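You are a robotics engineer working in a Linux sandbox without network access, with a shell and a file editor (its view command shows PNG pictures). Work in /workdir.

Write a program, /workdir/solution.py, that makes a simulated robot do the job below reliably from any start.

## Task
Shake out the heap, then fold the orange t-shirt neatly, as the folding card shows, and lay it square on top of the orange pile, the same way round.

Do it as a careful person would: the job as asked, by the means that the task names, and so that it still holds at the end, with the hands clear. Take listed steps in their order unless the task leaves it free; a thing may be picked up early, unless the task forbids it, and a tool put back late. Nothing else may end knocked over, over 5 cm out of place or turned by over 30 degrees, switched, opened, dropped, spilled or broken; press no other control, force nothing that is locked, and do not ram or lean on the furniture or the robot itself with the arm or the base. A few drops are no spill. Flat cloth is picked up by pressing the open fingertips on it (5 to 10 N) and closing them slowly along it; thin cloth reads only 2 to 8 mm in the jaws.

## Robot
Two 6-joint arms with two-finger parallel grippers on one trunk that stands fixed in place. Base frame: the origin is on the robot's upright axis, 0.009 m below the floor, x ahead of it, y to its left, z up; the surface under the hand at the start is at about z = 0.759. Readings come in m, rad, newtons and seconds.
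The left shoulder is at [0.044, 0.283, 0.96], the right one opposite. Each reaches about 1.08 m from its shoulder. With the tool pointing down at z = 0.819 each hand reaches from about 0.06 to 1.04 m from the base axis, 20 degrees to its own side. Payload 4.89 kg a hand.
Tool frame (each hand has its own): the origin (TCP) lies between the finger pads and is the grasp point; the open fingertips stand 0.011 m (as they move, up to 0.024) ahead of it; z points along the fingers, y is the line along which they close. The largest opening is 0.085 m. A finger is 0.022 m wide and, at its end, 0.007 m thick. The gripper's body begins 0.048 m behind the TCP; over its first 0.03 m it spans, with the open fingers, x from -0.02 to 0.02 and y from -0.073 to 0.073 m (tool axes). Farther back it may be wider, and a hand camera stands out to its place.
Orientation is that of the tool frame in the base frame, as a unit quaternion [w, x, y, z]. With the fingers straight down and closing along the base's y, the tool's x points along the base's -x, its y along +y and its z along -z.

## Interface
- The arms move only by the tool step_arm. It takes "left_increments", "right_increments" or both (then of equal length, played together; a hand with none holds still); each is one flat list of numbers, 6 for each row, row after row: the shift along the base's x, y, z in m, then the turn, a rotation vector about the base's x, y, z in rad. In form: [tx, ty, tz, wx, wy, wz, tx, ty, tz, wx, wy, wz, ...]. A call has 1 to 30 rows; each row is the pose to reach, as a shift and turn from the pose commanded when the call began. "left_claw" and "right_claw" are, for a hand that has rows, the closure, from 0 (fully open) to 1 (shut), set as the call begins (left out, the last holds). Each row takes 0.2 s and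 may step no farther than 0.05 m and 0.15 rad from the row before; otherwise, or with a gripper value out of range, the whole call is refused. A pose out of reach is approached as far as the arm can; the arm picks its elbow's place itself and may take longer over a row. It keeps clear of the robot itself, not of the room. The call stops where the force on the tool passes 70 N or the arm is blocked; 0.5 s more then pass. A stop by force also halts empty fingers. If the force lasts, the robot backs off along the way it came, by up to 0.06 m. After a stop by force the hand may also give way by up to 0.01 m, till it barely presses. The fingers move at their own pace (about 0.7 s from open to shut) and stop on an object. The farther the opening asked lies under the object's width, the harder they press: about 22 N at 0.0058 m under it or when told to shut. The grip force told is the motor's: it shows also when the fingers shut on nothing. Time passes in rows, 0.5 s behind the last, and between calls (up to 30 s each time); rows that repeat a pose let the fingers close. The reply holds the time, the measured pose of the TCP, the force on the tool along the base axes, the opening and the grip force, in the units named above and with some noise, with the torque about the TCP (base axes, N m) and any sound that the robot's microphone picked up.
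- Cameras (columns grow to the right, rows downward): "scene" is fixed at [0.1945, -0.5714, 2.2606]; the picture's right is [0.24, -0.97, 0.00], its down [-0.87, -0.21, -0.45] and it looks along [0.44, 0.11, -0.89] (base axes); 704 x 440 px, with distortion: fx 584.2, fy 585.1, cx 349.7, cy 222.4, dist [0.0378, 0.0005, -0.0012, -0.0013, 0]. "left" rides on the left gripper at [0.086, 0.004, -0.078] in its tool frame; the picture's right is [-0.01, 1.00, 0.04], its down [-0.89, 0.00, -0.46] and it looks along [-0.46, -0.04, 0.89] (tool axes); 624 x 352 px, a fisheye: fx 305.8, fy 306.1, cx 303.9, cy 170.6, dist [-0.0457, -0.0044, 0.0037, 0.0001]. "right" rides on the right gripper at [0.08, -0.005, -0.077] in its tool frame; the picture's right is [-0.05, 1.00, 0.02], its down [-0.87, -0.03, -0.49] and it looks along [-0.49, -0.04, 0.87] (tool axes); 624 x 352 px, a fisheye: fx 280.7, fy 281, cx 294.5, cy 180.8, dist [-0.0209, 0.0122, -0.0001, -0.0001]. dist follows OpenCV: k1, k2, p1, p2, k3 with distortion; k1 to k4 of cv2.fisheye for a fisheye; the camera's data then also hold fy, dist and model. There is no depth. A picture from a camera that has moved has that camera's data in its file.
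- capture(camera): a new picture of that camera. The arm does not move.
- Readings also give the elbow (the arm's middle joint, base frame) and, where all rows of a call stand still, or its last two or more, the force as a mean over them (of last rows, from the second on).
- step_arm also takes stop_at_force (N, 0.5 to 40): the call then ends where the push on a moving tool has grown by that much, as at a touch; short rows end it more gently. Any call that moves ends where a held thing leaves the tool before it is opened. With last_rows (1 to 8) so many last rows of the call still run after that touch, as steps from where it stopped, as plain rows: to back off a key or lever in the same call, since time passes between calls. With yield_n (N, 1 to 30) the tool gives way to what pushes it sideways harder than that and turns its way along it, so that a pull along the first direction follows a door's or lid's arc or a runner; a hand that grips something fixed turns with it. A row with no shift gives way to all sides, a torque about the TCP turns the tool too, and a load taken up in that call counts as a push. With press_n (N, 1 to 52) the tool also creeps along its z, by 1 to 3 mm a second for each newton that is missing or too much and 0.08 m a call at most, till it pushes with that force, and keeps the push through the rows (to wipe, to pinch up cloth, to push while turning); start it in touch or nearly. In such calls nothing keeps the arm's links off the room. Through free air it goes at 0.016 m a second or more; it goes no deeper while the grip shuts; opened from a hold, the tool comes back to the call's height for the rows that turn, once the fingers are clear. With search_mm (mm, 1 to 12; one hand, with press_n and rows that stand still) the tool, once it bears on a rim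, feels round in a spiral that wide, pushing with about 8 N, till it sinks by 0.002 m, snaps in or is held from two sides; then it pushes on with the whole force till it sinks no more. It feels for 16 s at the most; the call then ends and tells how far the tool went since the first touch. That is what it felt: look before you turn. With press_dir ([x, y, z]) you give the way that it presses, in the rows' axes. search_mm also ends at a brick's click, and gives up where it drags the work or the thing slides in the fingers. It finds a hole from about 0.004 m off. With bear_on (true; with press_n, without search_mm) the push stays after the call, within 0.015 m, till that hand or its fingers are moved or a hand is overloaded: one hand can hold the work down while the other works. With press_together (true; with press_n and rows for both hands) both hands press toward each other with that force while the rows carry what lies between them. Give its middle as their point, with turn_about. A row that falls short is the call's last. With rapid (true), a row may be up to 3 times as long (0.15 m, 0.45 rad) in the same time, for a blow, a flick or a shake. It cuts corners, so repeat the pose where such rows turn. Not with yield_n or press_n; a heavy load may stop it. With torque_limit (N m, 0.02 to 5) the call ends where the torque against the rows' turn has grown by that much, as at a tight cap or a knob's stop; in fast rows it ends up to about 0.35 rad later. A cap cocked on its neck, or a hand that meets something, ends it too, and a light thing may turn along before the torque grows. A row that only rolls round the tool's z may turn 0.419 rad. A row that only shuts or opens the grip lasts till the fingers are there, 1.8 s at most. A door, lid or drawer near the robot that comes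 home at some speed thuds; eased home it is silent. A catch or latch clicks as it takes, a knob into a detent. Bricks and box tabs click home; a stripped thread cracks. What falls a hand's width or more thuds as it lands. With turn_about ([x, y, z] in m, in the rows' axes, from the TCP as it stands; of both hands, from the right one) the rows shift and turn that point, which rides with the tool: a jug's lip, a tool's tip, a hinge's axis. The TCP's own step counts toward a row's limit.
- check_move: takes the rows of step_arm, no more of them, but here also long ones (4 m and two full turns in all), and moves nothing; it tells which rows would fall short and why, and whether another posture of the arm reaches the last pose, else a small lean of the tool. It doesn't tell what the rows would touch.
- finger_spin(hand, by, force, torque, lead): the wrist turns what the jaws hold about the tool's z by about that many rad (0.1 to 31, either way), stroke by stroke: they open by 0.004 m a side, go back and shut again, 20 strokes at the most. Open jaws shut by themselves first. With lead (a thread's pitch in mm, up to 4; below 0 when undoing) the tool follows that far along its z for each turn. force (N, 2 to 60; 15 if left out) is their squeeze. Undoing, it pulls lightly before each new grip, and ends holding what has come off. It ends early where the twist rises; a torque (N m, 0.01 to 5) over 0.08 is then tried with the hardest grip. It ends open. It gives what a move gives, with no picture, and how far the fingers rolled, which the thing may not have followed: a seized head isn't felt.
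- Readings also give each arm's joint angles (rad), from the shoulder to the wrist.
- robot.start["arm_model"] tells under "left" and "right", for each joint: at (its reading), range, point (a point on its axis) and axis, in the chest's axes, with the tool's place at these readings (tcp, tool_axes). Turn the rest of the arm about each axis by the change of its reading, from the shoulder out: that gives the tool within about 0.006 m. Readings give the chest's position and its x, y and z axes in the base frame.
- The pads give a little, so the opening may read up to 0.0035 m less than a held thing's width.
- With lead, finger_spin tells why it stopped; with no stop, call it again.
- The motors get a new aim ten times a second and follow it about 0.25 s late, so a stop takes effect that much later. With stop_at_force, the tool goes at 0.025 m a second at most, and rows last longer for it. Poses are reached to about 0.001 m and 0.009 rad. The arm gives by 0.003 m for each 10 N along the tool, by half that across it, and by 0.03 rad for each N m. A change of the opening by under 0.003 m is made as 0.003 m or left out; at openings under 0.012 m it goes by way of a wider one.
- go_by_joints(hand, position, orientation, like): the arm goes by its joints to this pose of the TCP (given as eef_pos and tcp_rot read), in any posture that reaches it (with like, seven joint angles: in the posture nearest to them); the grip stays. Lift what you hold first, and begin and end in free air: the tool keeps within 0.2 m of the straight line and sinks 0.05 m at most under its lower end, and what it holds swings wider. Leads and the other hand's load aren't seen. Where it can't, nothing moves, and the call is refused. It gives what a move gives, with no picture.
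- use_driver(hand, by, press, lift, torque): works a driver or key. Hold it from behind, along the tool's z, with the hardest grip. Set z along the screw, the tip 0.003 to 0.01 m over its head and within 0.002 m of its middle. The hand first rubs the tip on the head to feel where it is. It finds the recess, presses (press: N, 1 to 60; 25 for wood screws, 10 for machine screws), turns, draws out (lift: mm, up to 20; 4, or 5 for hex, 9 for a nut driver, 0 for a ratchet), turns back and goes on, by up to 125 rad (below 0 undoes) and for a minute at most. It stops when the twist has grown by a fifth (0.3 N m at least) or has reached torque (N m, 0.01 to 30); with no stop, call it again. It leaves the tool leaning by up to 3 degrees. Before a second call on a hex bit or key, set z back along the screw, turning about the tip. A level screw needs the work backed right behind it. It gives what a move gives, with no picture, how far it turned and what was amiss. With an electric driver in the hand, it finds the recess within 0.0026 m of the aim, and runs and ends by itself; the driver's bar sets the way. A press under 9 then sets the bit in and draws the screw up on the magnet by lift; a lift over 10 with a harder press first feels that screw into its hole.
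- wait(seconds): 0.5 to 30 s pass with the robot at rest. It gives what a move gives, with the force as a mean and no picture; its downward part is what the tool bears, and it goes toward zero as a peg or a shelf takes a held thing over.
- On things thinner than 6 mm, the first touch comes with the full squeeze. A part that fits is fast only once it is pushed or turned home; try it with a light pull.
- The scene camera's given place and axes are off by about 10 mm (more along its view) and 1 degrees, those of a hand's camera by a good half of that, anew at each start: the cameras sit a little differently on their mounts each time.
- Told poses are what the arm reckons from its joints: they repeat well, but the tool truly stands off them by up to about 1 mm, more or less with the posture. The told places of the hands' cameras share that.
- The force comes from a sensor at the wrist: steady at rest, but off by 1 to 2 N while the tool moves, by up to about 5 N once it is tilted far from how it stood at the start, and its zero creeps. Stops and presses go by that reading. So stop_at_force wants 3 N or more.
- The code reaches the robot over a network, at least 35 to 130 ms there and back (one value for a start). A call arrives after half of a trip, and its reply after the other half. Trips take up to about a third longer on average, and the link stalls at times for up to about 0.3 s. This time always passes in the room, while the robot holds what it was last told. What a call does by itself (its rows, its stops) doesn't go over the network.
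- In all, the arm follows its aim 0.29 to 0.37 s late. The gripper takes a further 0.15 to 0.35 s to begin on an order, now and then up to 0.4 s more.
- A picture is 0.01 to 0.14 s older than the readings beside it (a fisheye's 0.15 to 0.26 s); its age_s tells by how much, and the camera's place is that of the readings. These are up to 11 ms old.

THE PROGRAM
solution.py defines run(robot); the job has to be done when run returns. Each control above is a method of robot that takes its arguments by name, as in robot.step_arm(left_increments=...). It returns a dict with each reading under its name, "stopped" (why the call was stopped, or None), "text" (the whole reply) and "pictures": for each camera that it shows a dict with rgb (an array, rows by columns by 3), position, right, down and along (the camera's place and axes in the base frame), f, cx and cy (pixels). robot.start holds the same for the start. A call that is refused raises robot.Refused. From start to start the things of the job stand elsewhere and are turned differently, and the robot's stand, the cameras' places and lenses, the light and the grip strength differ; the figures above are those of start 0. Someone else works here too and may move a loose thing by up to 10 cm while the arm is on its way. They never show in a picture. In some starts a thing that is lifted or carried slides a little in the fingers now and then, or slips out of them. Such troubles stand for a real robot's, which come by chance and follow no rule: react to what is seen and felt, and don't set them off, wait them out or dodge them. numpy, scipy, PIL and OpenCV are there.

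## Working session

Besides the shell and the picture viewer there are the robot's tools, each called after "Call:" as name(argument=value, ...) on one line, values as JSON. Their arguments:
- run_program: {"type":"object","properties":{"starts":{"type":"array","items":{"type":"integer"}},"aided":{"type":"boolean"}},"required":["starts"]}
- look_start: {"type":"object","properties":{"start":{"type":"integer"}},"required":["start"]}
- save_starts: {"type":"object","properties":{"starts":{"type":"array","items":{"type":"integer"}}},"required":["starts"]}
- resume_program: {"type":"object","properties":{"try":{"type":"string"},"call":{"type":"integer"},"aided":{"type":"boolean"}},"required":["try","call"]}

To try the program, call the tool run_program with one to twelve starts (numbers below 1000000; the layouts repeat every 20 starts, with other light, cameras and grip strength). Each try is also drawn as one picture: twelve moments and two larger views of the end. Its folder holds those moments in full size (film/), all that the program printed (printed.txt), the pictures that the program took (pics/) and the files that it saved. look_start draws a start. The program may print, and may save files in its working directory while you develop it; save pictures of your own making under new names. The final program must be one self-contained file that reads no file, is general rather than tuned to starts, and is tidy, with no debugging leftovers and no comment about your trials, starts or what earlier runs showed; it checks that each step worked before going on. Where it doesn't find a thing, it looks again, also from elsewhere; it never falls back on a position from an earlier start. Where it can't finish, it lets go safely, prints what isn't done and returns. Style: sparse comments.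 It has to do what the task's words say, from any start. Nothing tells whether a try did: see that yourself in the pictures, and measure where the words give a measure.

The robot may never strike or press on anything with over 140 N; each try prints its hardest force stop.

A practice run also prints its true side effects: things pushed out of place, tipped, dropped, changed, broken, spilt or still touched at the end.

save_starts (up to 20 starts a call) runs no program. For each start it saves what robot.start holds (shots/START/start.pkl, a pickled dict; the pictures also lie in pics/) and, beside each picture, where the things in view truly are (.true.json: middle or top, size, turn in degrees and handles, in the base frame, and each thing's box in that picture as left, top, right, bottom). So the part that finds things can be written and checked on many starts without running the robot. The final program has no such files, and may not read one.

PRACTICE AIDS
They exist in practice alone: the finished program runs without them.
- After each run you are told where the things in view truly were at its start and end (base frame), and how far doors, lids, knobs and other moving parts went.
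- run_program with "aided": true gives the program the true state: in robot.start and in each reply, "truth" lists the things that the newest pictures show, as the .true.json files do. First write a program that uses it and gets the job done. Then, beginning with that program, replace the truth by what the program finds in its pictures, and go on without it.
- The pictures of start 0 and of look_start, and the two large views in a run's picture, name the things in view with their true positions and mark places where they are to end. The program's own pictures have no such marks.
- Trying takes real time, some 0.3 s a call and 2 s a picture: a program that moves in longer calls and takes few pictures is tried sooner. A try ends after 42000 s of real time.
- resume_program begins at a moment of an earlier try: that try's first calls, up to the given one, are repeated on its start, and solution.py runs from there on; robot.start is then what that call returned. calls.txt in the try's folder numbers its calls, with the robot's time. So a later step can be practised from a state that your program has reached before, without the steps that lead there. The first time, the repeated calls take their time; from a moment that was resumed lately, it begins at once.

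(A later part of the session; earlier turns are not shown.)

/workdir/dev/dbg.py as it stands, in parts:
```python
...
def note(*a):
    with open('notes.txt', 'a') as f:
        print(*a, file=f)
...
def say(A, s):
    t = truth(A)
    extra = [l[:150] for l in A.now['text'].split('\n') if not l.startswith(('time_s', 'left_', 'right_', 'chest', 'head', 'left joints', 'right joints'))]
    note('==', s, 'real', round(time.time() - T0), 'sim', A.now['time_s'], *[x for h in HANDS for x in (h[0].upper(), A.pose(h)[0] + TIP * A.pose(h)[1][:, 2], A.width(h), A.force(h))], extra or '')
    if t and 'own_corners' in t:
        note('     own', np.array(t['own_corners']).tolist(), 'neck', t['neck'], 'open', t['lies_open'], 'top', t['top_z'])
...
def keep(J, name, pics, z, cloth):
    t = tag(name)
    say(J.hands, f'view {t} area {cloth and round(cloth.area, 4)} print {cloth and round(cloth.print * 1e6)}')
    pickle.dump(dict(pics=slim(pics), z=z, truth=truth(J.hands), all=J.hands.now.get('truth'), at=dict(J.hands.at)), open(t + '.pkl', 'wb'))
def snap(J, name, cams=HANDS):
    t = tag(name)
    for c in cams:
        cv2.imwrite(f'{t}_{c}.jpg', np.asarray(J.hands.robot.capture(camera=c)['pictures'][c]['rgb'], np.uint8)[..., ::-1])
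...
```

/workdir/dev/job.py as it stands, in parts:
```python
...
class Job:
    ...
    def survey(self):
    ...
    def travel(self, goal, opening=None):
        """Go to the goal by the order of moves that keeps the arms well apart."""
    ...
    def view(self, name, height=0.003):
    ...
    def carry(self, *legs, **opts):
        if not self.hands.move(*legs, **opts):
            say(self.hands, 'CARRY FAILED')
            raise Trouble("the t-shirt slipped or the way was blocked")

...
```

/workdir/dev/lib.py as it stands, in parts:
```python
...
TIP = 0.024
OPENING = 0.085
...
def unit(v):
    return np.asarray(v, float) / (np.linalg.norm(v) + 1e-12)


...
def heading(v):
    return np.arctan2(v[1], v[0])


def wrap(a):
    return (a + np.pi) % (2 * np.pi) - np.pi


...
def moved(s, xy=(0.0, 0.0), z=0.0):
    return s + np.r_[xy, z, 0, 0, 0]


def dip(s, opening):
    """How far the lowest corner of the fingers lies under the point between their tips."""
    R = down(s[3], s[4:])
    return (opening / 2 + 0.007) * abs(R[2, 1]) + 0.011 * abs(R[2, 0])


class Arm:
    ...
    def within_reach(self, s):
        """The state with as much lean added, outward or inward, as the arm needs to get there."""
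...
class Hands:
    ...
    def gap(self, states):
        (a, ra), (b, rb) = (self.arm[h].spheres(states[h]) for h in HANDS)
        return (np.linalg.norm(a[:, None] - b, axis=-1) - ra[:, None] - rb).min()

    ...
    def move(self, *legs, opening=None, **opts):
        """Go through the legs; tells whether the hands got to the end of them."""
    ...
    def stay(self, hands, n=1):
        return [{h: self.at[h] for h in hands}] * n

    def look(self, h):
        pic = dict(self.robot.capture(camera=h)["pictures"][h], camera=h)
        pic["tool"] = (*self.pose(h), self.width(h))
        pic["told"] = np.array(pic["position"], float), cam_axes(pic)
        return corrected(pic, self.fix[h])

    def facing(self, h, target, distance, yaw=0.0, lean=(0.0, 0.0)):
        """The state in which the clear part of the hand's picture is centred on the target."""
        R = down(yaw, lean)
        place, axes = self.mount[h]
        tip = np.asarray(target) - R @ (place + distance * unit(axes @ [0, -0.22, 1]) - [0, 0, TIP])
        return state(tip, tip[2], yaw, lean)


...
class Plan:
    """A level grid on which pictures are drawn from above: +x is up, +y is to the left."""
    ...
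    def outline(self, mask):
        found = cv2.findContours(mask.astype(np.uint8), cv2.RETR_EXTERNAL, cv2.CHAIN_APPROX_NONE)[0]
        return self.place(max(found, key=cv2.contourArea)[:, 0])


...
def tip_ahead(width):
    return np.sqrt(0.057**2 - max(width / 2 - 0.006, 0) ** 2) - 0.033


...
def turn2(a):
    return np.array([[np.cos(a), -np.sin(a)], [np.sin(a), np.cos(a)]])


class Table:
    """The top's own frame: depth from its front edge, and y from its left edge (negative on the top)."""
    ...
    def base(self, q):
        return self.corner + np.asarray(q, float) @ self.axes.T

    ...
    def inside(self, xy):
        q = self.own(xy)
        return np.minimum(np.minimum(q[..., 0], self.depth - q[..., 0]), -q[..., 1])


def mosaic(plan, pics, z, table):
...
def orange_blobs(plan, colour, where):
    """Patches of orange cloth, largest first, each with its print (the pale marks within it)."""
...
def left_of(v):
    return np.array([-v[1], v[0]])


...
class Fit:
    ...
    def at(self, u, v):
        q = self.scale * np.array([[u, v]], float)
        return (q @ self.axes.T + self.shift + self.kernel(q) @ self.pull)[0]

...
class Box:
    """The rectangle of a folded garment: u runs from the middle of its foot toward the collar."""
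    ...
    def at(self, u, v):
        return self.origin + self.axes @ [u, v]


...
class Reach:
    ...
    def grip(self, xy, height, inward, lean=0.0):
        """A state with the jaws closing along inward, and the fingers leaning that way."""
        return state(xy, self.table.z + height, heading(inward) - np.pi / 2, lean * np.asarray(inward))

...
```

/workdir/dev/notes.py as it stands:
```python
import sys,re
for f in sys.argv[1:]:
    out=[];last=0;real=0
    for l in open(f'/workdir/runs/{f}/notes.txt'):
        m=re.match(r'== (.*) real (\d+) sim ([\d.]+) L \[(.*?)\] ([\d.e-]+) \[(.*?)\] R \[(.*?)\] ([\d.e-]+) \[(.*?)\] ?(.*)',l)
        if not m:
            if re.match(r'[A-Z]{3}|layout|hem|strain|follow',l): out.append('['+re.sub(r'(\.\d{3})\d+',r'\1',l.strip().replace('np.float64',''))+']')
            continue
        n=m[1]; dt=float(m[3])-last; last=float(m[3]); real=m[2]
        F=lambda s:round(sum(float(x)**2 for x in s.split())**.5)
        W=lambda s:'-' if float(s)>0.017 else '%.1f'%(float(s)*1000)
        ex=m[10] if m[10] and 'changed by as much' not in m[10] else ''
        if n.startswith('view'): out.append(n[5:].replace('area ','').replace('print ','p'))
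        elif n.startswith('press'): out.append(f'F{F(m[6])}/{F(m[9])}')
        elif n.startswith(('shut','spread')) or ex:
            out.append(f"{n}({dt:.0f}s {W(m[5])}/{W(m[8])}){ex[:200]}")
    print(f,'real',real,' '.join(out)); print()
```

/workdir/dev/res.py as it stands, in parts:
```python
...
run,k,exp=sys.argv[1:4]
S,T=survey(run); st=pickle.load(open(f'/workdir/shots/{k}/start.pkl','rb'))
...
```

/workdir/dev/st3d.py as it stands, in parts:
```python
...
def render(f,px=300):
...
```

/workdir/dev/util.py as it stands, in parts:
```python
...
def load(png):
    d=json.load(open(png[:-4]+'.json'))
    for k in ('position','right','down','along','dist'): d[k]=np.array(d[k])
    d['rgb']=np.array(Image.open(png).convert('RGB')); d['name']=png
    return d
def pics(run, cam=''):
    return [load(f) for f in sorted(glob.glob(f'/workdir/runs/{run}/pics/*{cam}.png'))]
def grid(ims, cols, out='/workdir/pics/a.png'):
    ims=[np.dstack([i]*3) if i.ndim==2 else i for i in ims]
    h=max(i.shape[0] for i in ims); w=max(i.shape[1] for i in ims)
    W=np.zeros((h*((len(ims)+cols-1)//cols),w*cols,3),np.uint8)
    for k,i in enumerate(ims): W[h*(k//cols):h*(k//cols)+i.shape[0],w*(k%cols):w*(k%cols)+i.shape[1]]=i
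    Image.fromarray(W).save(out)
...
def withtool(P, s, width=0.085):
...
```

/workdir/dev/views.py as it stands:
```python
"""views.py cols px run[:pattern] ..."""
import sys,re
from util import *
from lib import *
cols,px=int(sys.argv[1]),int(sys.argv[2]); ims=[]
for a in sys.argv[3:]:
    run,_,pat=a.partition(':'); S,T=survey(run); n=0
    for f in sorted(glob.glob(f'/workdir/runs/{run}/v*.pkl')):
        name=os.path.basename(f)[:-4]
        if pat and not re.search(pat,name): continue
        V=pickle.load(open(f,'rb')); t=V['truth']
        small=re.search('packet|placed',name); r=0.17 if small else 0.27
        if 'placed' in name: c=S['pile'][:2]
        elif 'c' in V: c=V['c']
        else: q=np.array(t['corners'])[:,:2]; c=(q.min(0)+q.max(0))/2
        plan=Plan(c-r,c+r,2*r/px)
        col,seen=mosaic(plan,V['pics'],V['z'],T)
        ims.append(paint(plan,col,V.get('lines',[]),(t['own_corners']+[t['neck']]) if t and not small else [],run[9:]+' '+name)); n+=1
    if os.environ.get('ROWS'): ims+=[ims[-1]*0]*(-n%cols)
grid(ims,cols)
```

View /workdir/pics/a.png

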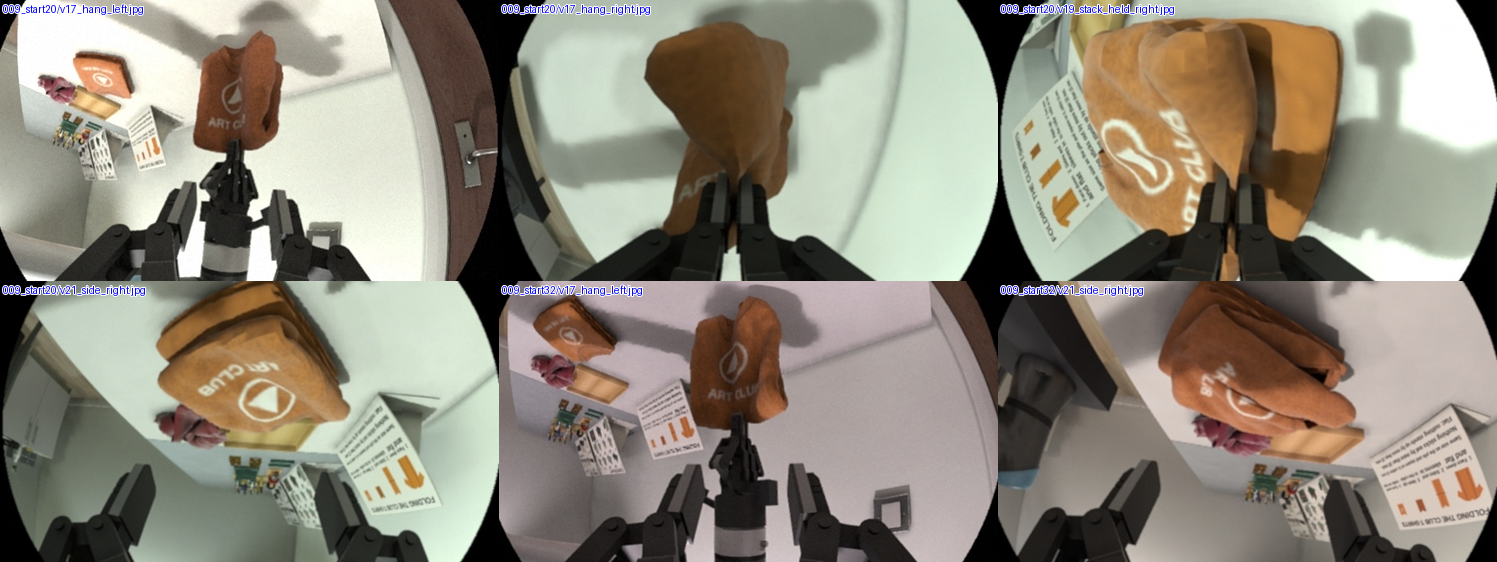

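View /workdir/pics/b.png

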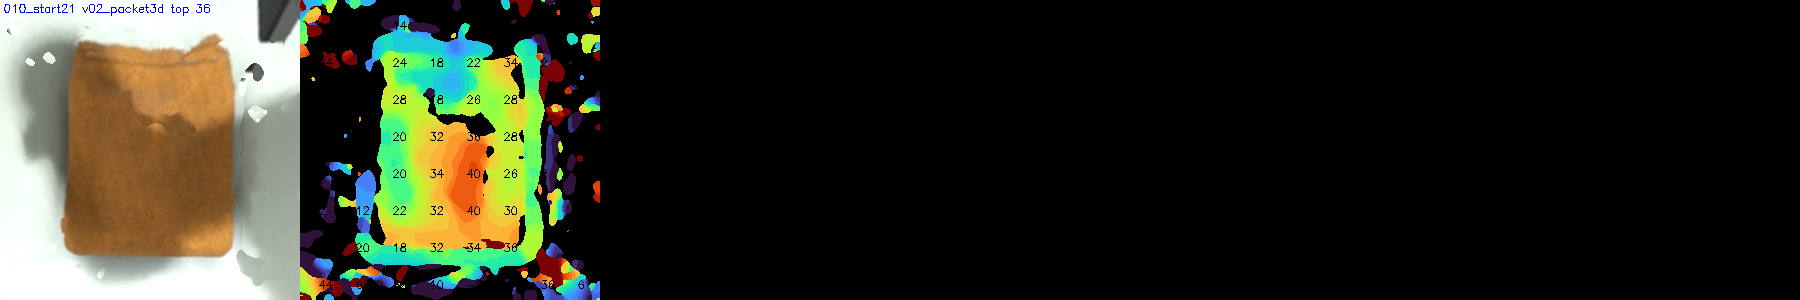

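```bash
cd /workdir/dev && python3 -c "
import pickle
V=pickle.load(open('../runs/009_start20/v20_placed.pkl','rb'))
for t in V['all']: print(t)
"; cat ../runs/010_start21/notes.txt | cut -c1-260; python3 views.py 6 250 009_start20:'after_hem|side|packet|placed' 009_start21:'after_hem|side|packet|placed' 009_start32:'after_hem|side|packet|placed' >/dev/null; ROWS=1 python3 views.py 5 300 009_start20:'after_hem|side|packet|placed' 009_start21:'after_hem|side|packet|placed' 009_start32:'after_hem|side|packet|placed'
```

```text
{'name': 'orange t-shirt', 'centre': [0.653, -0.578, 0.817], 'corners': [[0.527, -0.561, 0.821], [0.661, -0.707, 0.806], [0.789, -0.596, 0.819], [0.653, -0.453, 0.825]], 'top_z': 0.843, 'own_corners': [[0.733, -0.626, 0.806], [0.693, -0.651, 0.815], [0.684, -0.566, 0.815], [0.642, -0.622, 0.831]], 'lies_open': 0.26, 'neck': [0.724, -0.663, 0.795]}
{'name': 'folded orange t-shirt', 'centre': [0.644, -0.574, 0.789], 'corners': [[0.517, -0.531, 0.791], [0.628, -0.702, 0.796], [0.771, -0.585, 0.778], [0.625, -0.443, 0.792]], 'top_z': 0.799}
{'name': 'folded orange t-shirt', 'centre': [0.644, -0.574, 0.769], 'corners': [[0.517, -0.531, 0.772], [0.628, -0.702, 0.776], [0.772, -0.584, 0.76], [0.625, -0.443, 0.772]], 'top_z': 0.779}
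{'name': 'wooden tray', 'centre': [0.7, -0.854, 0.772], 'size': [0.21, 0.21, 0.025], 'yaw': -86.0, 'tilt': 0, 'foot_top_z': [0.759, 0.784]}
{'name': 'red drape', 'centre': [0.504, -0.865, 0.778], 'corners': [[0.43, -0.924, 0.777], [0.597, -0.946, 0.772], [0.598, -0.812, 0.787], [0.504, -0.767, 0.76]], 'top_z': 0.82, 'own_corners': [[0.47, -0.852, 0.76], [0.43, -0.924, 0.777], [0.582, -0.917, 0.76], [0.518, -0.775, 0.76]], 'lies_open': 0.28}
== view v01_packet area 0.0375 print 0 real 1854 sim 238.8 L [0.42  0.397 1.001] 0.085 [ 0.8 -0.6 -0.6] R [ 0.639 -0.013  1.144] 0.085 [ 0.5 -0.2 -0.3] 
     own [[0.714, -0.102, 0.765], [0.713, -0.073, 0.76], [0.61, -0.056, 0.769], [0.613, -0.128, 0.772]] neck [0.698, -0.088, 0.76] open 0.24 top 0.795
== view v02_packet3d area None print None real 1862 sim 246.2 L [0.42  0.397 1.001] 0.085 [ 0.2 -1.3 -0.3] R [0.667 0.03  0.955] 0.085 [ 0.4 -0.5 -0.2] 
     own [[0.714, -0.102, 0.765], [0.713, -0.073, 0.76], [0.61, -0.056, 0.769], [0.613, -0.128, 0.772]] neck [0.698, -0.088, 0.76] open 0.24 top 0.795
== press real 1883 sim 252.6 L [0.42  0.397 1.001] 0.0398 [ 0.1 -0.9 -0.4] R [ 0.687 -0.087  0.76 ] 0.041 [3.5 0.4 6.7] 
     own [[0.698, -0.094, 0.762], [0.696, -0.078, 0.765], [0.608, -0.056, 0.769], [0.612, -0.128, 0.773]] neck [0.68, -0.087, 0.76] open 0.23 top 0.798
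== shut0 real 1903 sim 254.3 L [0.42  0.397 1.001] 0.0398 [ 0.6 -1.  -0.1] R [ 0.685 -0.087  0.762] 0.0031 [-1.1  0.3  6.7] 
     own [[0.686, -0.096, 0.762], [0.688, -0.073, 0.773], [0.609, -0.056, 0.768], [0.613, -0.128, 0.772]] neck [0.69, -0.086, 0.759] open 0.23 top 0.795
== up real 1954 sim 258.2 L [0.42  0.397 1.001] 0.0398 [ 0.3 -1.  -0.3] R [ 0.522 -0.087  1.028] 0.0031 [-0.3  0.6 -0.8] 
     own [[0.523, -0.096, 1.028], [0.524, -0.073, 1.039], [0.609, -0.055, 0.77], [0.612, -0.128, 0.773]] neck [0.694, -0.086, 0.76] open 0.21 top 1.051
== laid real 2217 sim 273.4 L [0.42  0.397 1.   ] 0.0398 [ 0.4 -0.5 -0.6] R [ 0.51  -0.504  0.822] 0.0031 [-0.3 -0.1 -0.9] 
     own [[0.506, -0.491, 0.822], [0.516, -0.516, 0.832], [0.362, -0.353, 0.77], [0.426, -0.392, 0.771]] neck [0.44, -0.305, 0.76] open 0.26 top 0.855
== released real 2286 sim 276.6 L [0.42  0.397 1.   ] 0.0398 [ 0.6 -0.7 -0.4] R [ 0.555 -0.502  0.952] 0.0218 [-0.1 -0.5 -1.2] 
     own [[0.503, -0.494, 0.819], [0.522, -0.525, 0.824], [0.362, -0.353, 0.77], [0.426, -0.392, 0.771]] neck [0.44, -0.305, 0.76] open 0.27 top 0.85
== view v06_placed area None print None real 2298 sim 286.3 L [0.42  0.397 1.   ] 0.085 [ 0.7 -1.1 -0.5] R [ 0.491 -0.392  0.993] 0.085 [-0.8  0.3  0.1] 
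     own [[0.503, -0.494, 0.819], [0.522, -0.525, 0.824], [0.362, -0.353, 0.77], [0.426, -0.392, 0.771]] neck [0.44, -0.305, 0.76] open 0.27 top 0.85
```

View /workdir/pics/a.png

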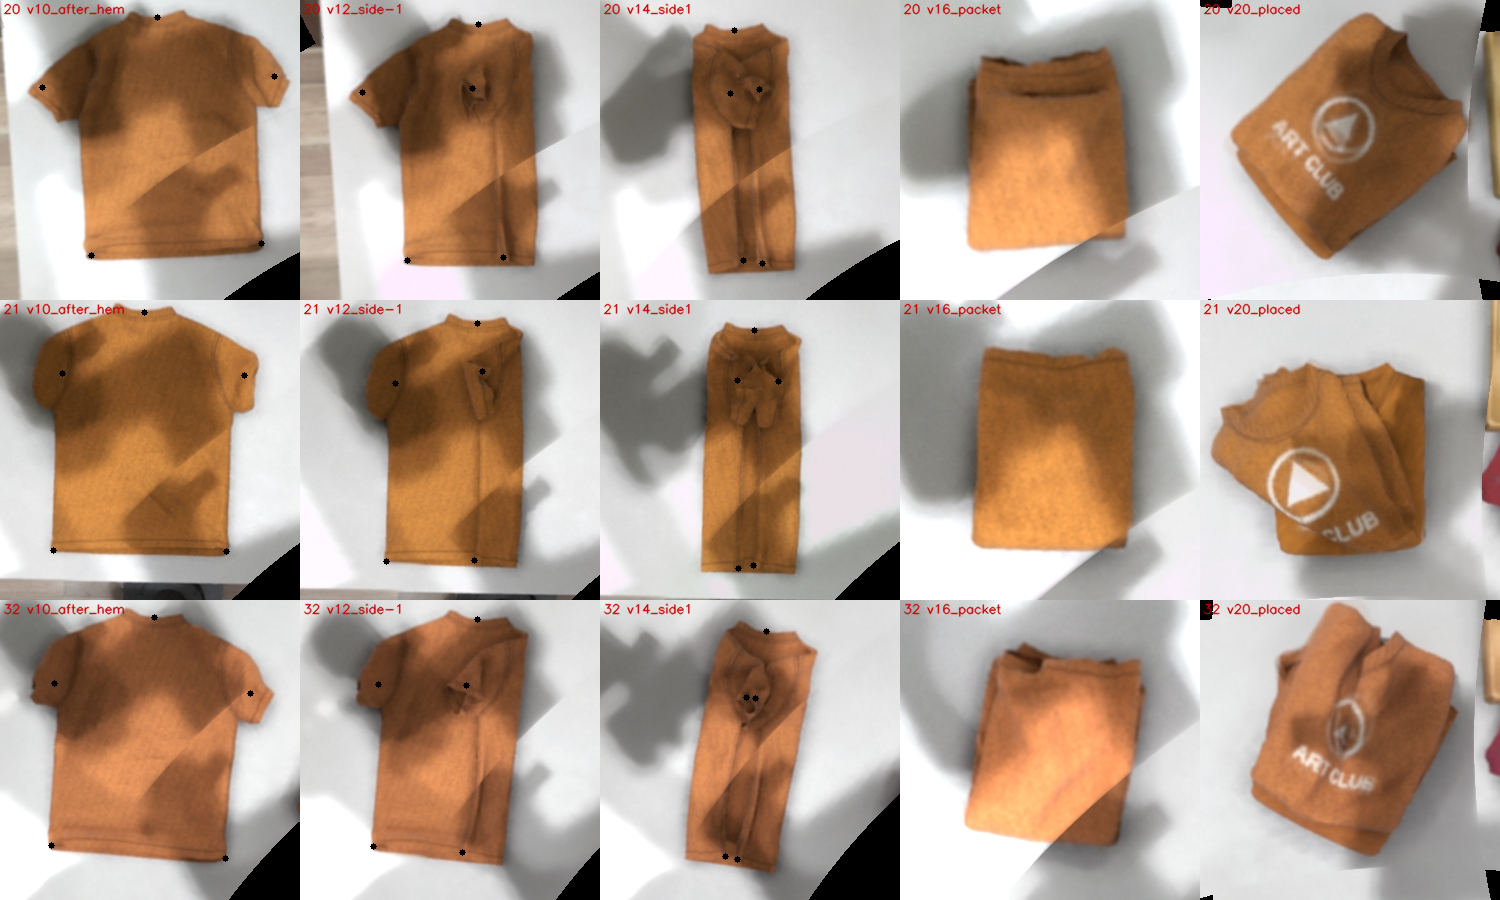

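```bash
cd /workdir/dev && cat > x2.py <<'EOF'
def stereo(J, name, middle, z, angle):
    H = J.hands; pics = []
    for d in ((-0.06, 0), (0, -0.07), (0.06, 0), (0, 0.07)):
        J.travel({"left": J.park["left"], "right": moved(H.facing("right", np.r_[middle, z], 0.3, angle, -0.25 * np.array([np.cos(angle), np.sin(angle)]) - 3 * turn2(angle) @ d), turn2(angle) @ d)}, OPENING)
        pics.append(H.look("right"))
    keep(J, name, pics, z, None)

def take(J, h, edge, inward, opening, lean, side=np.zeros(2), press=6, off=0.004):
    H, R = J.hands, J.reach
    s = R.grip(edge + inward * (opening / 2 * np.cos(lean) - off), 0, inward, lean)
    s[4:] += side
    return s

def down_and_shut(J, h, s, opening, press=6):
    H = J.hands
    over = lambda height: {h: moved(s, z=height + dip(H.arm[h].within_reach(s), opening))}
    J.travel({**J.park, **over(0.12)}, opening)
    H.move(over(0.03), dict(over(0.002 - TIP + tip_ahead(opening)), step=0.011), opening=opening)
    H.move(*H.stay([h], 3), press_n=press)
    say(H, 'press')
    H.move(*H.stay([h]), press_n=press, opening=0)
    say(H, 'shut')

def experiment(J, H, T, robot):
    V.update(w=0.028, on=-0.005, lean=0.6)
    cloth = J.view('packet', 0.008)
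    box = Box(cloth, (1, 0))
    R, pile = J.reach, J.pile
    up, across = box.axes.T
    out = pile.axes[:, 0]
    top = J.pile_top - T.z
    g = P['g']; hang = box.length - g
    end = pile.at(g + (pile.length - box.length) / 2, 0)
    first = take(J, "right", box.at(0, 0), up, P['opening'], P['lean'])
    first[3] = wrap(first[3])
    turn = wrap(heading(out) - heading(up)) + np.pi
    if P['mode'] == 'one':
        down_and_shut(J, "right", first, P['opening'], P.get('press', 6))
        snap(J, 'shut', ('right',))
    else:
        s = take(J, "left", box.at(0, 0.052), up, 0.04, 0.2, -0.3 * across)
        s[3] = wrap(s[3] + np.pi)
        down_and_shut(J, "left", s, 0.04)
        wall = np.r_[box.at(0.03, 0.052), T.z + 0.075, s[3], -0.36 * across]
        J.carry(dict({"left": wall}, step=0.025))
        first = np.r_[box.at(0.032, 0), T.z + 0.075 + 0.015 - g, first[3], 0.1 * across]
        note('gap', H.gap({"left": wall, "right": first}))
        above = moved(first, -0.03 * across, 0.1)
        J.carry({"right": moved(above, -0.05 * across, 0.03)}, {"right": above}, opening=0.06)
        snap(J, 'above', ('right',))
        J.carry(dict({"right": first}, step=0.03))
        H.move(*H.stay(["right"]), opening=0)
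        say(H, 'shut')
        snap(J, 'shut', ('right',))
        H.move(*H.stay(["left"], 2), {"left": moved(wall, 0.08 * across, 0.05)}, opening=0.03)
    lay = [R.grip(end + out * d, top + height, out, lean) for d, height, lean in
           ((hang + 0.04, hang + 0.04, 0), (hang + 0.03, hang - 0.005, 0), (0.06, 0.06, P['end'] / 2), (0, 0.012, P['end']))]
    plain = np.r_[first[:2], T.z, first[3], 0, 0]
    way = [moved(plain, 0.7 * hang * up, 0.75 * hang), moved(plain, 0.85 * hang * up, top + hang + 0.04)] + [np.r_[s[:3], first[3] + turn, s[4:]] for s in lay]
    legs = [{"right": s} for s in way]
    J.carry(*(dict(leg, step=0.035) for leg in legs[:2]))
    say(H, 'up')
    target = H.at['right'][:3] - [0, 0, 0.08]
    d = unit(target[:2] - H.arm['left'].base[:2] + [0, 0.2])
    H.move({'left': H.facing('left', target, 0.36, heading(d), 0.8 * d)})
    snap(J, 'hang', ('left', 'right'))
    J.carry(dict(legs[2], left=J.park['left']))
    J.carry(*(dict(leg, step=P.get('step', 0.025)) for leg in legs[3:]))
    say(H, 'laid')
    snap(J, 'laid', ('right',))
    s = way[-1]
    H.move(legs[-1], legs[-1], dict({"right": moved(s, -(g + 0.025) * out, 0.004)}, step=0.02), {"right": moved(s, -(g + 0.03) * out, 0.13)}, opening=0.028)
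    say(H, 'released')
    stereo(J, 'placed', pile.middle, J.pile_top + 0.02, 0)
EOF
cat > ex.sh <<'EOF'
# ex.sh file "dict(...)"
cd /workdir/dev; (cat $1; echo "P = $2") > /tmp/exp.py; python3 res.py ${RUN:-009_start21} ${LAY:-1} /tmp/exp.py
EOF
cat > show.py <<'EOF'
"""show.py runs... : one row per run: snaps, placed colour and height"""
import sys,shutil
from st3d import *
rows=[]
for run in sys.argv[1:]:
    d=f'/workdir/runs/{run}'
    if not os.path.exists(d+'/survey.pkl'): shutil.copy(sorted(glob.glob(f'/workdir/runs/*_{run.split("_")[1]}/survey.pkl'))[0],d)
    ims=[cv2.resize(cv2.imread(f)[:,110:500,::-1],(277,250),interpolation=cv2.INTER_AREA) for f in sorted(glob.glob(d+'/v*.jpg'))]
    for f in sorted(glob.glob(d+'/v*placed*.pkl')+glob.glob(d+'/v*3d.pkl')): ims+=render(f,250)
    rows.append(np.hstack(ims))
grid(rows,1)
EOF
sed -i 's/rgb,w=plan.draw(V\[.pics.\]\[0\],ndimage.median_filter(np.where(Q>0.2,Z,z0+0.01),7))/rgb,w=plan.draw(V["pics"][0],z0+0.008)/' st3d.py
sh ex.sh x2.py "dict(mode='two',g=0.05,opening=0.06,lean=0,end=0.9)"
```

```text
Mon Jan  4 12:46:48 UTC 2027
```

Call:
resume_program(try="009_start21", call=124, aided=true)

```text
start 21: the program ran to its end; ended at 282 s after 32 calls; force stops 1, the hardest at 85 N; side effects: none; picture: runs/011_start21/film.png
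truly, at the start (base frame, m): orange t-shirt middle [0.742, 0.011, 0.79], its own corners (two of the hem, then the upper outer ends) [[0.82, -0.002, 0.76], [0.748, 0.006, 0.76], [0.716, 0.118, 0.759], [0.778, -0.076, 0.759]], the middle of its top edge [0.666, 0.052, 0.763], 20% lying open; folded orange t-shirt middle [0.441, -0.507, 0.788]; folded orange t-shirt middle [0.441, -0.507, 0.768]; light switch rocker middle [1.002, 0.005, 1.201], turned to 7.0 degrees (shut -7.0, open 7.0)
truly, at the end (base frame, m): orange t-shirt middle [0.58, -0.078, 0.772], its own corners (two of the hem, then the upper outer ends) [[0.699, -0.093, 0.763], [0.695, -0.061, 0.762], [0.594, -0.046, 0.769], [0.598, -0.117, 0.772]], the middle of its top edge [0.682, -0.079, 0.76], 24% lying open; folded orange t-shirt middle [0.441, -0.507, 0.788]; folded orange t-shirt middle [0.441, -0.507, 0.768]
truly, parts that move: light switch rocker turns from -7 (shut) to 7 (open) degrees: 7 at the start, 7 to 7 on the way, 7 at the end
```

```bash
cd /workdir/dev; cut -c1-330 ../runs/011_start21/notes.txt | grep -v '^     own'; python3 show.py 011_start21
```

```text
== view v01_packet area 0.0377 print 0 real 6 sim 232.0 L [0.42  0.397 1.   ] 0.085 [ 0.3 -0.4 -0.3] R [ 0.64  -0.012  1.143] 0.085 [-0.5  0.3  0. ] 
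== press real 28 sim 239.6 L [ 0.521 -0.035  0.766] 0.0398 [ 0.6 -0.2  2.2] R [ 0.45  -0.461  1.1  ] 0.041 [ 0.2 -0.3  0. ] 
== shut real 55 sim 241.7 L [ 0.523 -0.035  0.768] 0.007 [2.  0.  8.8] R [ 0.45  -0.461  1.1  ] 0.041 [-0.2 -0.3  0.2] 
gap -0.047192181546115625
== shut real 171 sim 251.3 L [ 0.528 -0.028  0.803] 0.007 [  7.5  13.4 -64.9] R [ 0.544 -0.081  0.83 ] 0.0 [ -5.7 -13.3  64.1] 
== up real 197 sim 255.6 L [ 0.527 -0.022  0.805] 0.03 [ 1.7 -0.4 -0.3] R [ 0.686 -0.08   1.038] 0.0 [-0.3  0.8 -0.8] ['stops so far: 1, the hardest at 85 N']
== laid real 212 sim 269.3 L [0.419 0.394 1.001] 0.03 [ 0.9 -1.6 -0.7] R [ 0.384 -0.508  0.841] 0.0 [-0.2  0.1  0.8] ['stops so far: 1, the hardest at 85 N']
== released real 215 sim 272.5 L [0.419 0.395 1.001] 0.03 [-0.1 -1.2 -0.3] R [ 0.309 -0.511  0.904] 0.0281 [-0.8 -0.2 -0.7] ['right hand out of reach, approached as far as the arm can: row 9 (row 9: joint 6 at its end (1 is at the shoulder); short by 0.008 m and 0.07 rad)', 'stops so far: 1, the hardest at 85 N']
== view v06_placed area None print None real 223 sim 282.1 L [0.42  0.395 1.001] 0.085 [ 0.7 -0.3 -0.1] R [ 0.49  -0.39   0.995] 0.085 [ 0.1  0.3 -0.5] ['stops so far: 1, the hardest at 85 N']
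```

View /workdir/pics/a.png

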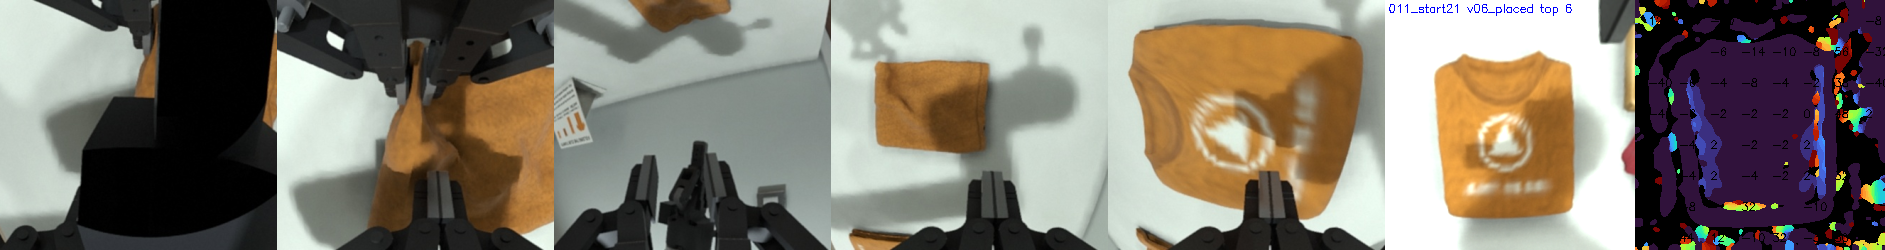

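```bash
cd /workdir/dev && python3 - <<'EOF'
s=open('x2.py').read()
s=s.replace("first[3] = wrap(first[3])","first[3] = wrap(first[3] + np.pi)").replace("heading(up)) + np.pi","heading(up)) - np.pi").replace("s[3] = wrap(s[3] + np.pi)","s[3] = wrap(s[3])")
s=s.replace("""        above = moved""","""        assert H.gap({"left": wall, "right": first}) > 0.005
        above = moved""")
s=s.replace("T.z + 0.075, s[3], -0.36","T.z + 0.1, s[3], -0.4").replace("T.z + 0.075 + 0.015 - g","T.z + 0.1 + 0.0 - g").replace("box.at(0.03, 0.052)","box.at(0.05, 0.045)").replace("box.at(0, 0.052)","box.at(0, 0.045)").replace("box.at(0.032, 0)","box.at(0.05, 0)").replace("0.1 * across]","0.14 * across]")
open('x2.py','w').write(s)
EOF
python3 - <<'EOF'
import sys; sys.path.insert(0,'/workdir/dev')
from util import *; from lib import *
class Rb: start=pickle.load(open('/workdir/shots/1/start.pkl','rb'))
H=Hands(Rb)
print(H.gap({'left':np.r_[0.56,-0.04,0.86,-1.57,0,-0.4],'right':np.r_[0.56,-0.085,0.81,1.57,0,0.14]}))
print(H.gap({'left':np.r_[0.56,-0.04,0.86,-1.57,0,-0.4],'right':np.r_[0.56,-0.1,0.86,1.57,0,0.14]}))
EOF
sh ex.sh x2.py "dict(mode='two',g=0.05,opening=0.06,lean=0,end=0.9)"
```

```text
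0.014621090514272475
0.027412413134275438
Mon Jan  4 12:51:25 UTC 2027
```

Call:
resume_program(try="009_start21", call=124, aided=true)

```text
start 21: the program ran to its end; ended at 279 s after 32 calls; force stops 0; side effects: none; picture: runs/012_start21/film.png
truly, at the start (base frame, m): orange t-shirt middle [0.742, 0.011, 0.79], its own corners (two of the hem, then the upper outer ends) [[0.82, -0.002, 0.76], [0.748, 0.006, 0.76], [0.716, 0.118, 0.759], [0.778, -0.076, 0.759]], the middle of its top edge [0.666, 0.052, 0.763], 20% lying open; folded orange t-shirt middle [0.441, -0.507, 0.788]; folded orange t-shirt middle [0.441, -0.507, 0.768]; light switch rocker middle [1.002, 0.005, 1.201], turned to 7.0 degrees (shut -7.0, open 7.0)
truly, at the end (base frame, m): orange t-shirt middle [0.401, -0.518, 0.812], its own corners (two of the hem, then the upper outer ends) [[0.493, -0.495, 0.801], [0.482, -0.51, 0.805], [0.421, -0.546, 0.806], [0.424, -0.474, 0.824]], the middle of its top edge [0.515, -0.506, 0.801], 21% lying open; folded orange t-shirt middle [0.435, -0.507, 0.787]; folded orange t-shirt middle [0.438, -0.507, 0.768]
truly, parts that move: light switch rocker turns from -7 (shut) to 7 (open) degrees: 7 at the start, 7 to 7 on the way, 7 at the end
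```

```bash
cd /workdir/dev; python3 notes.py 012_start21; grep -A8 Traceback ../runs/012_start21/notes.txt; python3 show.py 012_start21
```

```text
012_start21 real 616 v01_packet 0.0375 p0 F2/1 shut(2s 7.4/-) shut(10s 7.0/8.2) released(3s -/-)["right hand out of reach, approached as far as the arm can: row 7 (row 7: the arm would meet the robot's body; short by 0.009 m and 0.035 rad)"] v06_placed None pNone
```

View /workdir/pics/a.png

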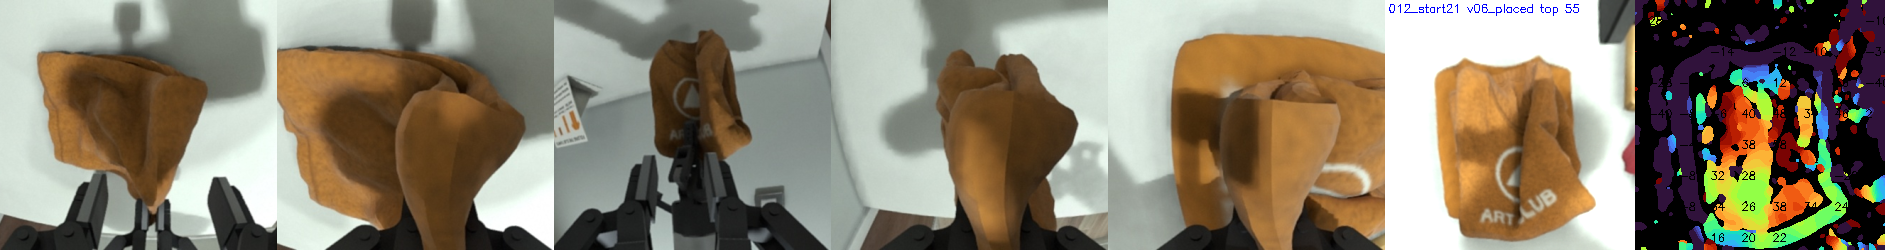

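```bash
cd /workdir/dev && python3 - <<'EOF'
import sys; sys.path.insert(0,'/workdir/dev')
from util import *; from lib import *
np.set_printoptions(precision=3,suppress=True,linewidth=200)
class Rb: start=pickle.load(open('/workdir/shots/1/start.pkl','rb'))
H=Hands(Rb); A=H.arm['left']; print(vars(A)); print(vars(H.arm['right']))
print({k:(np.array(v).round(3).tolist() if k in('range','at') else '') for k,v in Rb.start['arm_model']['left'].items()})
L=pickle.load(open('layouts.pkl','rb')); print(type(L), L[0])
EOF
```

```text
{'base': array([0.06, 0.42, 0.96]), 'upper': np.float64(0.424981912813351), 'fore': np.float64(0.3919772975939155), 'side': np.float64(-0.13404482999999998), 'link': np.float64(0.10002569538443816), 'tool': np.float64(0.24207657999999976)}
{'base': array([ 0.06, -0.42,  0.96]), 'upper': np.float64(0.4249796074571205), 'fore': np.float64(0.39195970399418356), 'side': np.float64(0.13396075), 'link': np.float64(0.10003834068549616), 'tool': np.float64(0.24204179)}
{'at': [-0.19, 0.089, 0.0, 1.551, 1.64, 1.571, -0.191], 'range': [[-2.967, 2.967], [-1.658, 1.955], [0.0, 0.0], [0.035, 2.862], [-1.152, 4.765], [-2.967, 2.967], [-3.054, 3.054]], 'point': '', 'axis': '', 'slides': '', 'tcp': '', 'tool_axes': ''}
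<class 'dict'> {'pile': {'name': 'folded orange t-shirt', 'centre': [0.645, -0.574, 0.769], 'corners': [[0.517, -0.531, 0.772], [0.628, -0.701, 0.776], [0.772, -0.584, 0.777], [0.625, -0.443, 0.772]], 'top_z': 0.779, 'box': [-21, 125, 15, 222]}, 'heap': {'name': 'orange t-shirt', 'centre': [0.8, -0.05, 0.791], 'corners': [[0.691, -0.045, 0.761], [0.902, -0.117, 0.763], [0.912, -0.061, 0.763], [0.712, 0.042, 0.768]], 'top_z': 0.87, 'own_corners': [[0.872, -0.017, 0.761], [0.807, -0.051, 0.761], [0.718, 0.024, 0.76], [0.879, -0.102, 0.76]], 'lies_open': 0.2, 'neck': [0.713, -0.059, 0.764], 'box': [96, 209, 206, 309]}, 'tab': (array([0.235, 0.133]), np.float64(4.0))}
```

```bash
cd /workdir/dev && cat feas.py | head -24; python3 - <<'EOF'
import sys; sys.path.insert(0,'/workdir/dev')
from util import *; from lib import *
np.set_printoptions(precision=3,suppress=True,linewidth=200)
L=pickle.load(open('layouts.pkl','rb'))
b=np.array([0.06,0.42])
for k,l in L.items():
    c=np.array(l['pile']['corners'])[:,:2]; m=np.array(l['pile']['centre'][:2])
    e=[c[(i+1)%4]-c[i] for i in range(4)]; 
    a=e[0]-e[2]; b2=e[1]-e[3]; u=unit(a if np.linalg.norm(a)>np.linalg.norm(b2) else b2); u*=np.sign(u[0]); v=left_of(u)
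    pts={'footL':m-0.1*u+0.065*v,'collarL':m+0.1*u+0.065*v,'footR':m-0.1*u-0.065*v,'mid':m}
    print(k,m,'ang %.0f'%np.degrees(heading(u)),'az %.0f'%np.degrees(heading(m-b)),{n:round(float(np.linalg.norm(p-b)),2) for n,p in pts.items()},'R foot %.2f'%np.linalg.norm(m-0.1*u-[0.06,-0.42]), l['tab'])
EOF
```

```text
from lib import *
import pickle
class R: start=pickle.load(open('../shots/1/start.pkl','rb'))
H=Hands(R)
def evalpath(c,th,A,B,lean=(0,0)):
    M=turn2(th); best=None
    for order in ((A,B),(B,A)):
        worst=0; gap=1
        for a,b in zip(*order):
            P={'left':c+M@(np.array(a[:2])-[0.21,0]),'right':c+M@(np.array(b[:2])-[0.21,0])}
            ac=P['left']-P['right']; d=np.linalg.norm(ac); ac=unit(ac); an=wrap(heading(ac)-np.pi/2)
            l=np.clip((0.24-d)*2,0,0.3)
            S={h:state(P[h],0.755+a[2],an-SIDE[h]*np.pi/2,-SIDE[h]*ac*l+(M@lean if a[2]<0.05 else 0)) for h in HANDS}
            Q={h:H.arm[h].within_reach(S[h]) for h in HANDS}
            for h in HANDS:
                e=np.linalg.norm(Q[h][4:]-S[h][4:]); q=H.arm[h].posture(Q[h])
                if q['spare']<0.01 or abs(q['roll'])>3: e=3
                worst=max(worst,e if a[2]<0.2 else e-0.9)
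            gap=min(gap,H.gap(Q))
        cost=worst+20*max(0,0.02-gap)
        if best is None or cost<best: best=cost
    return best
for name,corner,ang in [('s14',(0.193,-0.116),6),('s18',(0.289,-0.031),1),('s7',(0.27,0.059),-2),('s1',(0.224,0.244),-1),('s12',(0.192,0.387),3)]:
    print(name)
0 [ 0.645 -0.574] ang -50 az -60 {'footL': 1.05, 'collarL': 1.24, 'footR': 1.07, 'mid': 1.15} R foot 0.53 (array([0.235, 0.133]), np.float64(4.0))
1 [ 0.441 -0.507] ang 3 az -68 {'footL': 0.91, 'collarL': 0.98, 'footR': 1.04, 'mid': 1.0} R foot 0.30 (array([0.224, 0.244]), np.float64(-1.0))Traceback (most recent call last):
  File "<stdin>", line 7, in <module>
KeyError: 'corners'
```

```bash
cd /workdir/dev && python3 - <<'EOF'
import sys; sys.path.insert(0,'/workdir/dev')
from util import *; from lib import *
np.set_printoptions(precision=2,suppress=True,linewidth=200)
L=pickle.load(open('layouts.pkl','rb'))
b=np.array([0.06,0.42])
for k,l in L.items():
    m=np.array(l['pile']['centre'][:2])
    if 'corners' not in l['pile']: print(k,l['pile'],np.linalg.norm(m-b),l['tab']); continue
    c=np.array(l['pile']['corners'])[:,:2]
    e=[c[(i+1)%4]-c[i] for i in range(4)]; 
    a=e[0]-e[2]; b2=e[1]-e[3]; u=unit(a if np.linalg.norm(a)>np.linalg.norm(b2) else b2); u*=np.sign(u[0]); v=left_of(u)
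    pts={'footL':m-0.1*u+0.065*v,'collarL':m+0.1*u+0.065*v,'footR':m-0.1*u-0.065*v,'mid':m}
    print(k,m,'ang %.0f'%np.degrees(heading(u)),'az %.0f'%np.degrees(heading(m-b)),*['%s %.2f'%(n,np.linalg.norm(p-b)) for n,p in pts.items()],'R foot %.2f'%np.linalg.norm(m-0.1*u-[0.06,-0.42]), *l['tab'])
EOF
```

```text
0 [ 0.65 -0.57] ang -50 az -60 footL 1.05 collarL 1.24 footR 1.07 mid 1.15 R foot 0.53 [0.24 0.13] 4.0
1 [ 0.44 -0.51] ang 3 az -68 footL 0.91 collarL 0.98 footR 1.04 mid 1.00 R foot 0.30 [0.22 0.24] -1.0Traceback (most recent call last):
  File "<stdin>", line 7, in <module>
KeyError: 'centre'
```

```bash
cd /workdir/dev && python3 - <<'EOF'
import sys; sys.path.insert(0,'/workdir/dev')
from util import *; from lib import *
np.set_printoptions(precision=2,suppress=True,linewidth=200)
L=pickle.load(open('layouts.pkl','rb'))
b=np.array([0.06,0.42])
for k,l in L.items():
    if 'corners' not in l['pile']: print(k,l['pile'],l['tab']); continue
    m=np.array(l['pile']['centre'][:2])
    c=np.array(l['pile']['corners'])[:,:2]
    e=[c[(i+1)%4]-c[i] for i in range(4)]; 
    a=e[0]-e[2]; b2=e[1]-e[3]; u=unit(a if np.linalg.norm(a)>np.linalg.norm(b2) else b2); u*=np.sign(u[0]); v=left_of(u)
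    pts={'footL':m-0.1*u+0.065*v,'collarL':m+0.1*u+0.065*v,'footR':m-0.1*u-0.065*v,'mid':m}
    print(k,m,'ang %.0f'%np.degrees(heading(u)),'az %.0f'%np.degrees(heading(m-b)),*['%s %.2f'%(n,np.linalg.norm(p-b)) for n,p in pts.items()],'R foot %.2f'%np.linalg.norm(m-0.1*u-[0.06,-0.42]), *l['tab'])
EOF
```

```text
0 [ 0.65 -0.57] ang -50 az -60 footL 1.05 collarL 1.24 footR 1.07 mid 1.15 R foot 0.53 [0.24 0.13] 4.0
1 [ 0.44 -0.51] ang 3 az -68 footL 0.91 collarL 0.98 footR 1.04 mid 1.00 R foot 0.30 [0.22 0.24] -1.0
2 {} (array([0.21, 0.09]), np.float64(0.0))
3 {} None
4 {} (array([0.21, 0.34]), np.float64(-2.0))
5 {} None
6 {} (array([0.24, 0.15]), np.float64(0.0))
7 [ 0.59 -0.69] ang 30 az -65 footL 1.18 collarL 1.16 footR 1.31 mid 1.23 R foot 0.55 [0.27 0.06] -2.0
8 {} (array([0.2 , 0.37]), np.float64(1.0))Traceback (most recent call last):
  File "<stdin>", line 13, in <module>
TypeError: Value after * must be an iterable, not NoneType
```

```bash
cd /workdir/dev && cat > piles.py <<'EOF'
from util import *; from lib import *
def piles():
    out={}
    for k in range(20):
        found=[]
        for f in glob.glob(f'/workdir/shots/{k}/**/*.true.json',recursive=True):
            d=json.load(open(f)); d=d if isinstance(d,list) else next(v for v in d.values() if isinstance(v,list))
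            found+=[t for t in d if t['name']=='folded orange t-shirt' and 'corners' in t]
        if found:
            c=np.array(found[0]['corners'])[:,:2]; m=np.array(found[0]['centre'][:2])
        elif os.path.exists(f'/workdir/runs/005_start{k}') or os.path.exists(f'/workdir/runs/004_start{k}'):
            run=f'005_start{k}' if os.path.exists(f'/workdir/runs/005_start{k}') else f'004_start{k}'
            P=[p for p in withtool(pics(run)[3:],k) if p['camera']!='scene']; T=Table(P,0.75); plan = Plan((0.15, -1.1), (1.15, 0.6), 0.004)
            colour, seen = mosaic(plan, P, T.z + 0.03, T)
            b=max(orange_blobs(plan, colour, seen & (T.inside(plan.xy) > 0.01)), key=lambda b: b["print"]); m=b['middle']
            c=cv2.boxPoints(cv2.minAreaRect(plan.outline(b['mask']).astype(np.float32)))
        else: continue
        e=[c[(i+1)%4]-c[i] for i in range(4)]
        a=e[0]-e[2]; b2=e[1]-e[3]; u=unit(a if np.linalg.norm(a)>np.linalg.norm(b2) else b2); u*=np.sign(u[0])
        out[k]=m,u
    return out
if __name__=='__main__':
    np.set_printoptions(precision=2,suppress=True,linewidth=200); b=np.array([0.06,0.42]); PP=piles(); pickle.dump(PP,open('piles.pkl','wb'))
    for k,(m,u) in PP.items():
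        v=left_of(u); pts={'footL':m-0.1*u+0.065*v,'collarL':m+0.1*u+0.065*v,'mid':m}
        print(k,m,'ang %.0f'%np.degrees(heading(u)),'az %.0f'%np.degrees(heading(m-b)),*['%s %.2f'%(n,np.linalg.norm(p-b)) for n,p in pts.items()],'R foot %.2f'%np.linalg.norm(m-0.1*u-[0.06,-0.42]))
EOF
python3 piles.py
```

```text
Traceback (most recent call last):
  File "/workdir/dev/piles.py", line 23, in <module>
    np.set_printoptions(precision=2,suppress=True,linewidth=200); b=np.array([0.06,0.42]); PP=piles(); pickle.dump(PP,open('piles.pkl','wb'))
                                                                                              ~~~~~^^
  File "/workdir/dev/piles.py", line 13, in piles
    P=[p for p in withtool(pics(run)[3:],k) if p['camera']!='scene']; T=Table(P,0.75); plan = Plan((0.15, -1.1), (1.15, 0.6), 0.004)
                                                                        ~~~~~^^^^^^^^
  File "/workdir/dev/lib.py", line 380, in __init__
    c = cv2.GaussianBlur(balanced(rgb, ahead), (0, 0), 0.8)
                         ~~~~~~~~^^^^^^^^^^^^
  File "/workdir/dev/lib.py", line 355, in balanced
    px = px[px.min(1) >= np.percentile(px.min(1), 55)]
                         ~~~~~~~~~~~~~^^^^^^^^^^^^^^^
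IndexError: index -1 is out of bounds for axis 0 with size 0
```

```bash
cd /workdir/dev && sed -i "s# or os.path.exists(f'/workdir/runs/004_start{k}'):#:#" piles.py && python3 piles.py 2>&1 | tail -22
```

```text
0 [ 0.65 -0.57] ang -51 az -60 footL 1.05 collarL 1.24 mid 1.15 R foot 0.53
1 [ 0.44 -0.51] ang 3 az -68 footL 0.91 collarL 0.98 mid 1.00 R foot 0.30
2 [ 0.54 -0.65] ang -37 az -66 footL 1.06 collarL 1.24 mid 1.18 R foot 0.44
4 [ 0.38 -0.44] ang -4 az -70 footL 0.82 collarL 0.91 mid 0.92 R foot 0.22
6 [ 0.44 -0.63] ang 11 az -70 footL 1.04 collarL 1.07 mid 1.11 R foot 0.36
7 [ 0.59 -0.69] ang 31 az -65 footL 1.18 collarL 1.16 mid 1.23 R foot 0.55
8 [ 0.41 -0.39] ang 23 az -66 footL 0.82 collarL 0.82 mid 0.88 R foot 0.26
9 [ 0.48 -0.48] ang 20 az -65 footL 0.92 collarL 0.94 mid 0.99 R foot 0.34
10 [ 0.51 -0.65] ang -19 az -67 footL 1.05 collarL 1.19 mid 1.16 R foot 0.41
11 [ 0.53 -0.61] ang -3 az -65 footL 1.03 collarL 1.13 mid 1.13 R foot 0.41
12 [ 0.46 -0.35] ang -27 az -62 footL 0.74 collarL 0.91 mid 0.86 R foot 0.33
13 [ 0.55 -0.54] ang -21 az -63 footL 0.96 collarL 1.12 mid 1.08 R foot 0.41
14 [ 0.5  -0.83] ang 38 az -71 footL 1.30 collarL 1.23 mid 1.32 R foot 0.59
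15 [ 0.6  -0.38] ang 18 az -56 footL 0.88 collarL 0.93 mid 0.96 R foot 0.44
16 [ 0.57 -0.37] ang 27 az -57 footL 0.87 collarL 0.90 mid 0.94 R foot 0.42
18 [ 0.61 -0.76] ang -49 az -65 footL 1.19 collarL 1.38 mid 1.30 R foot 0.55
```

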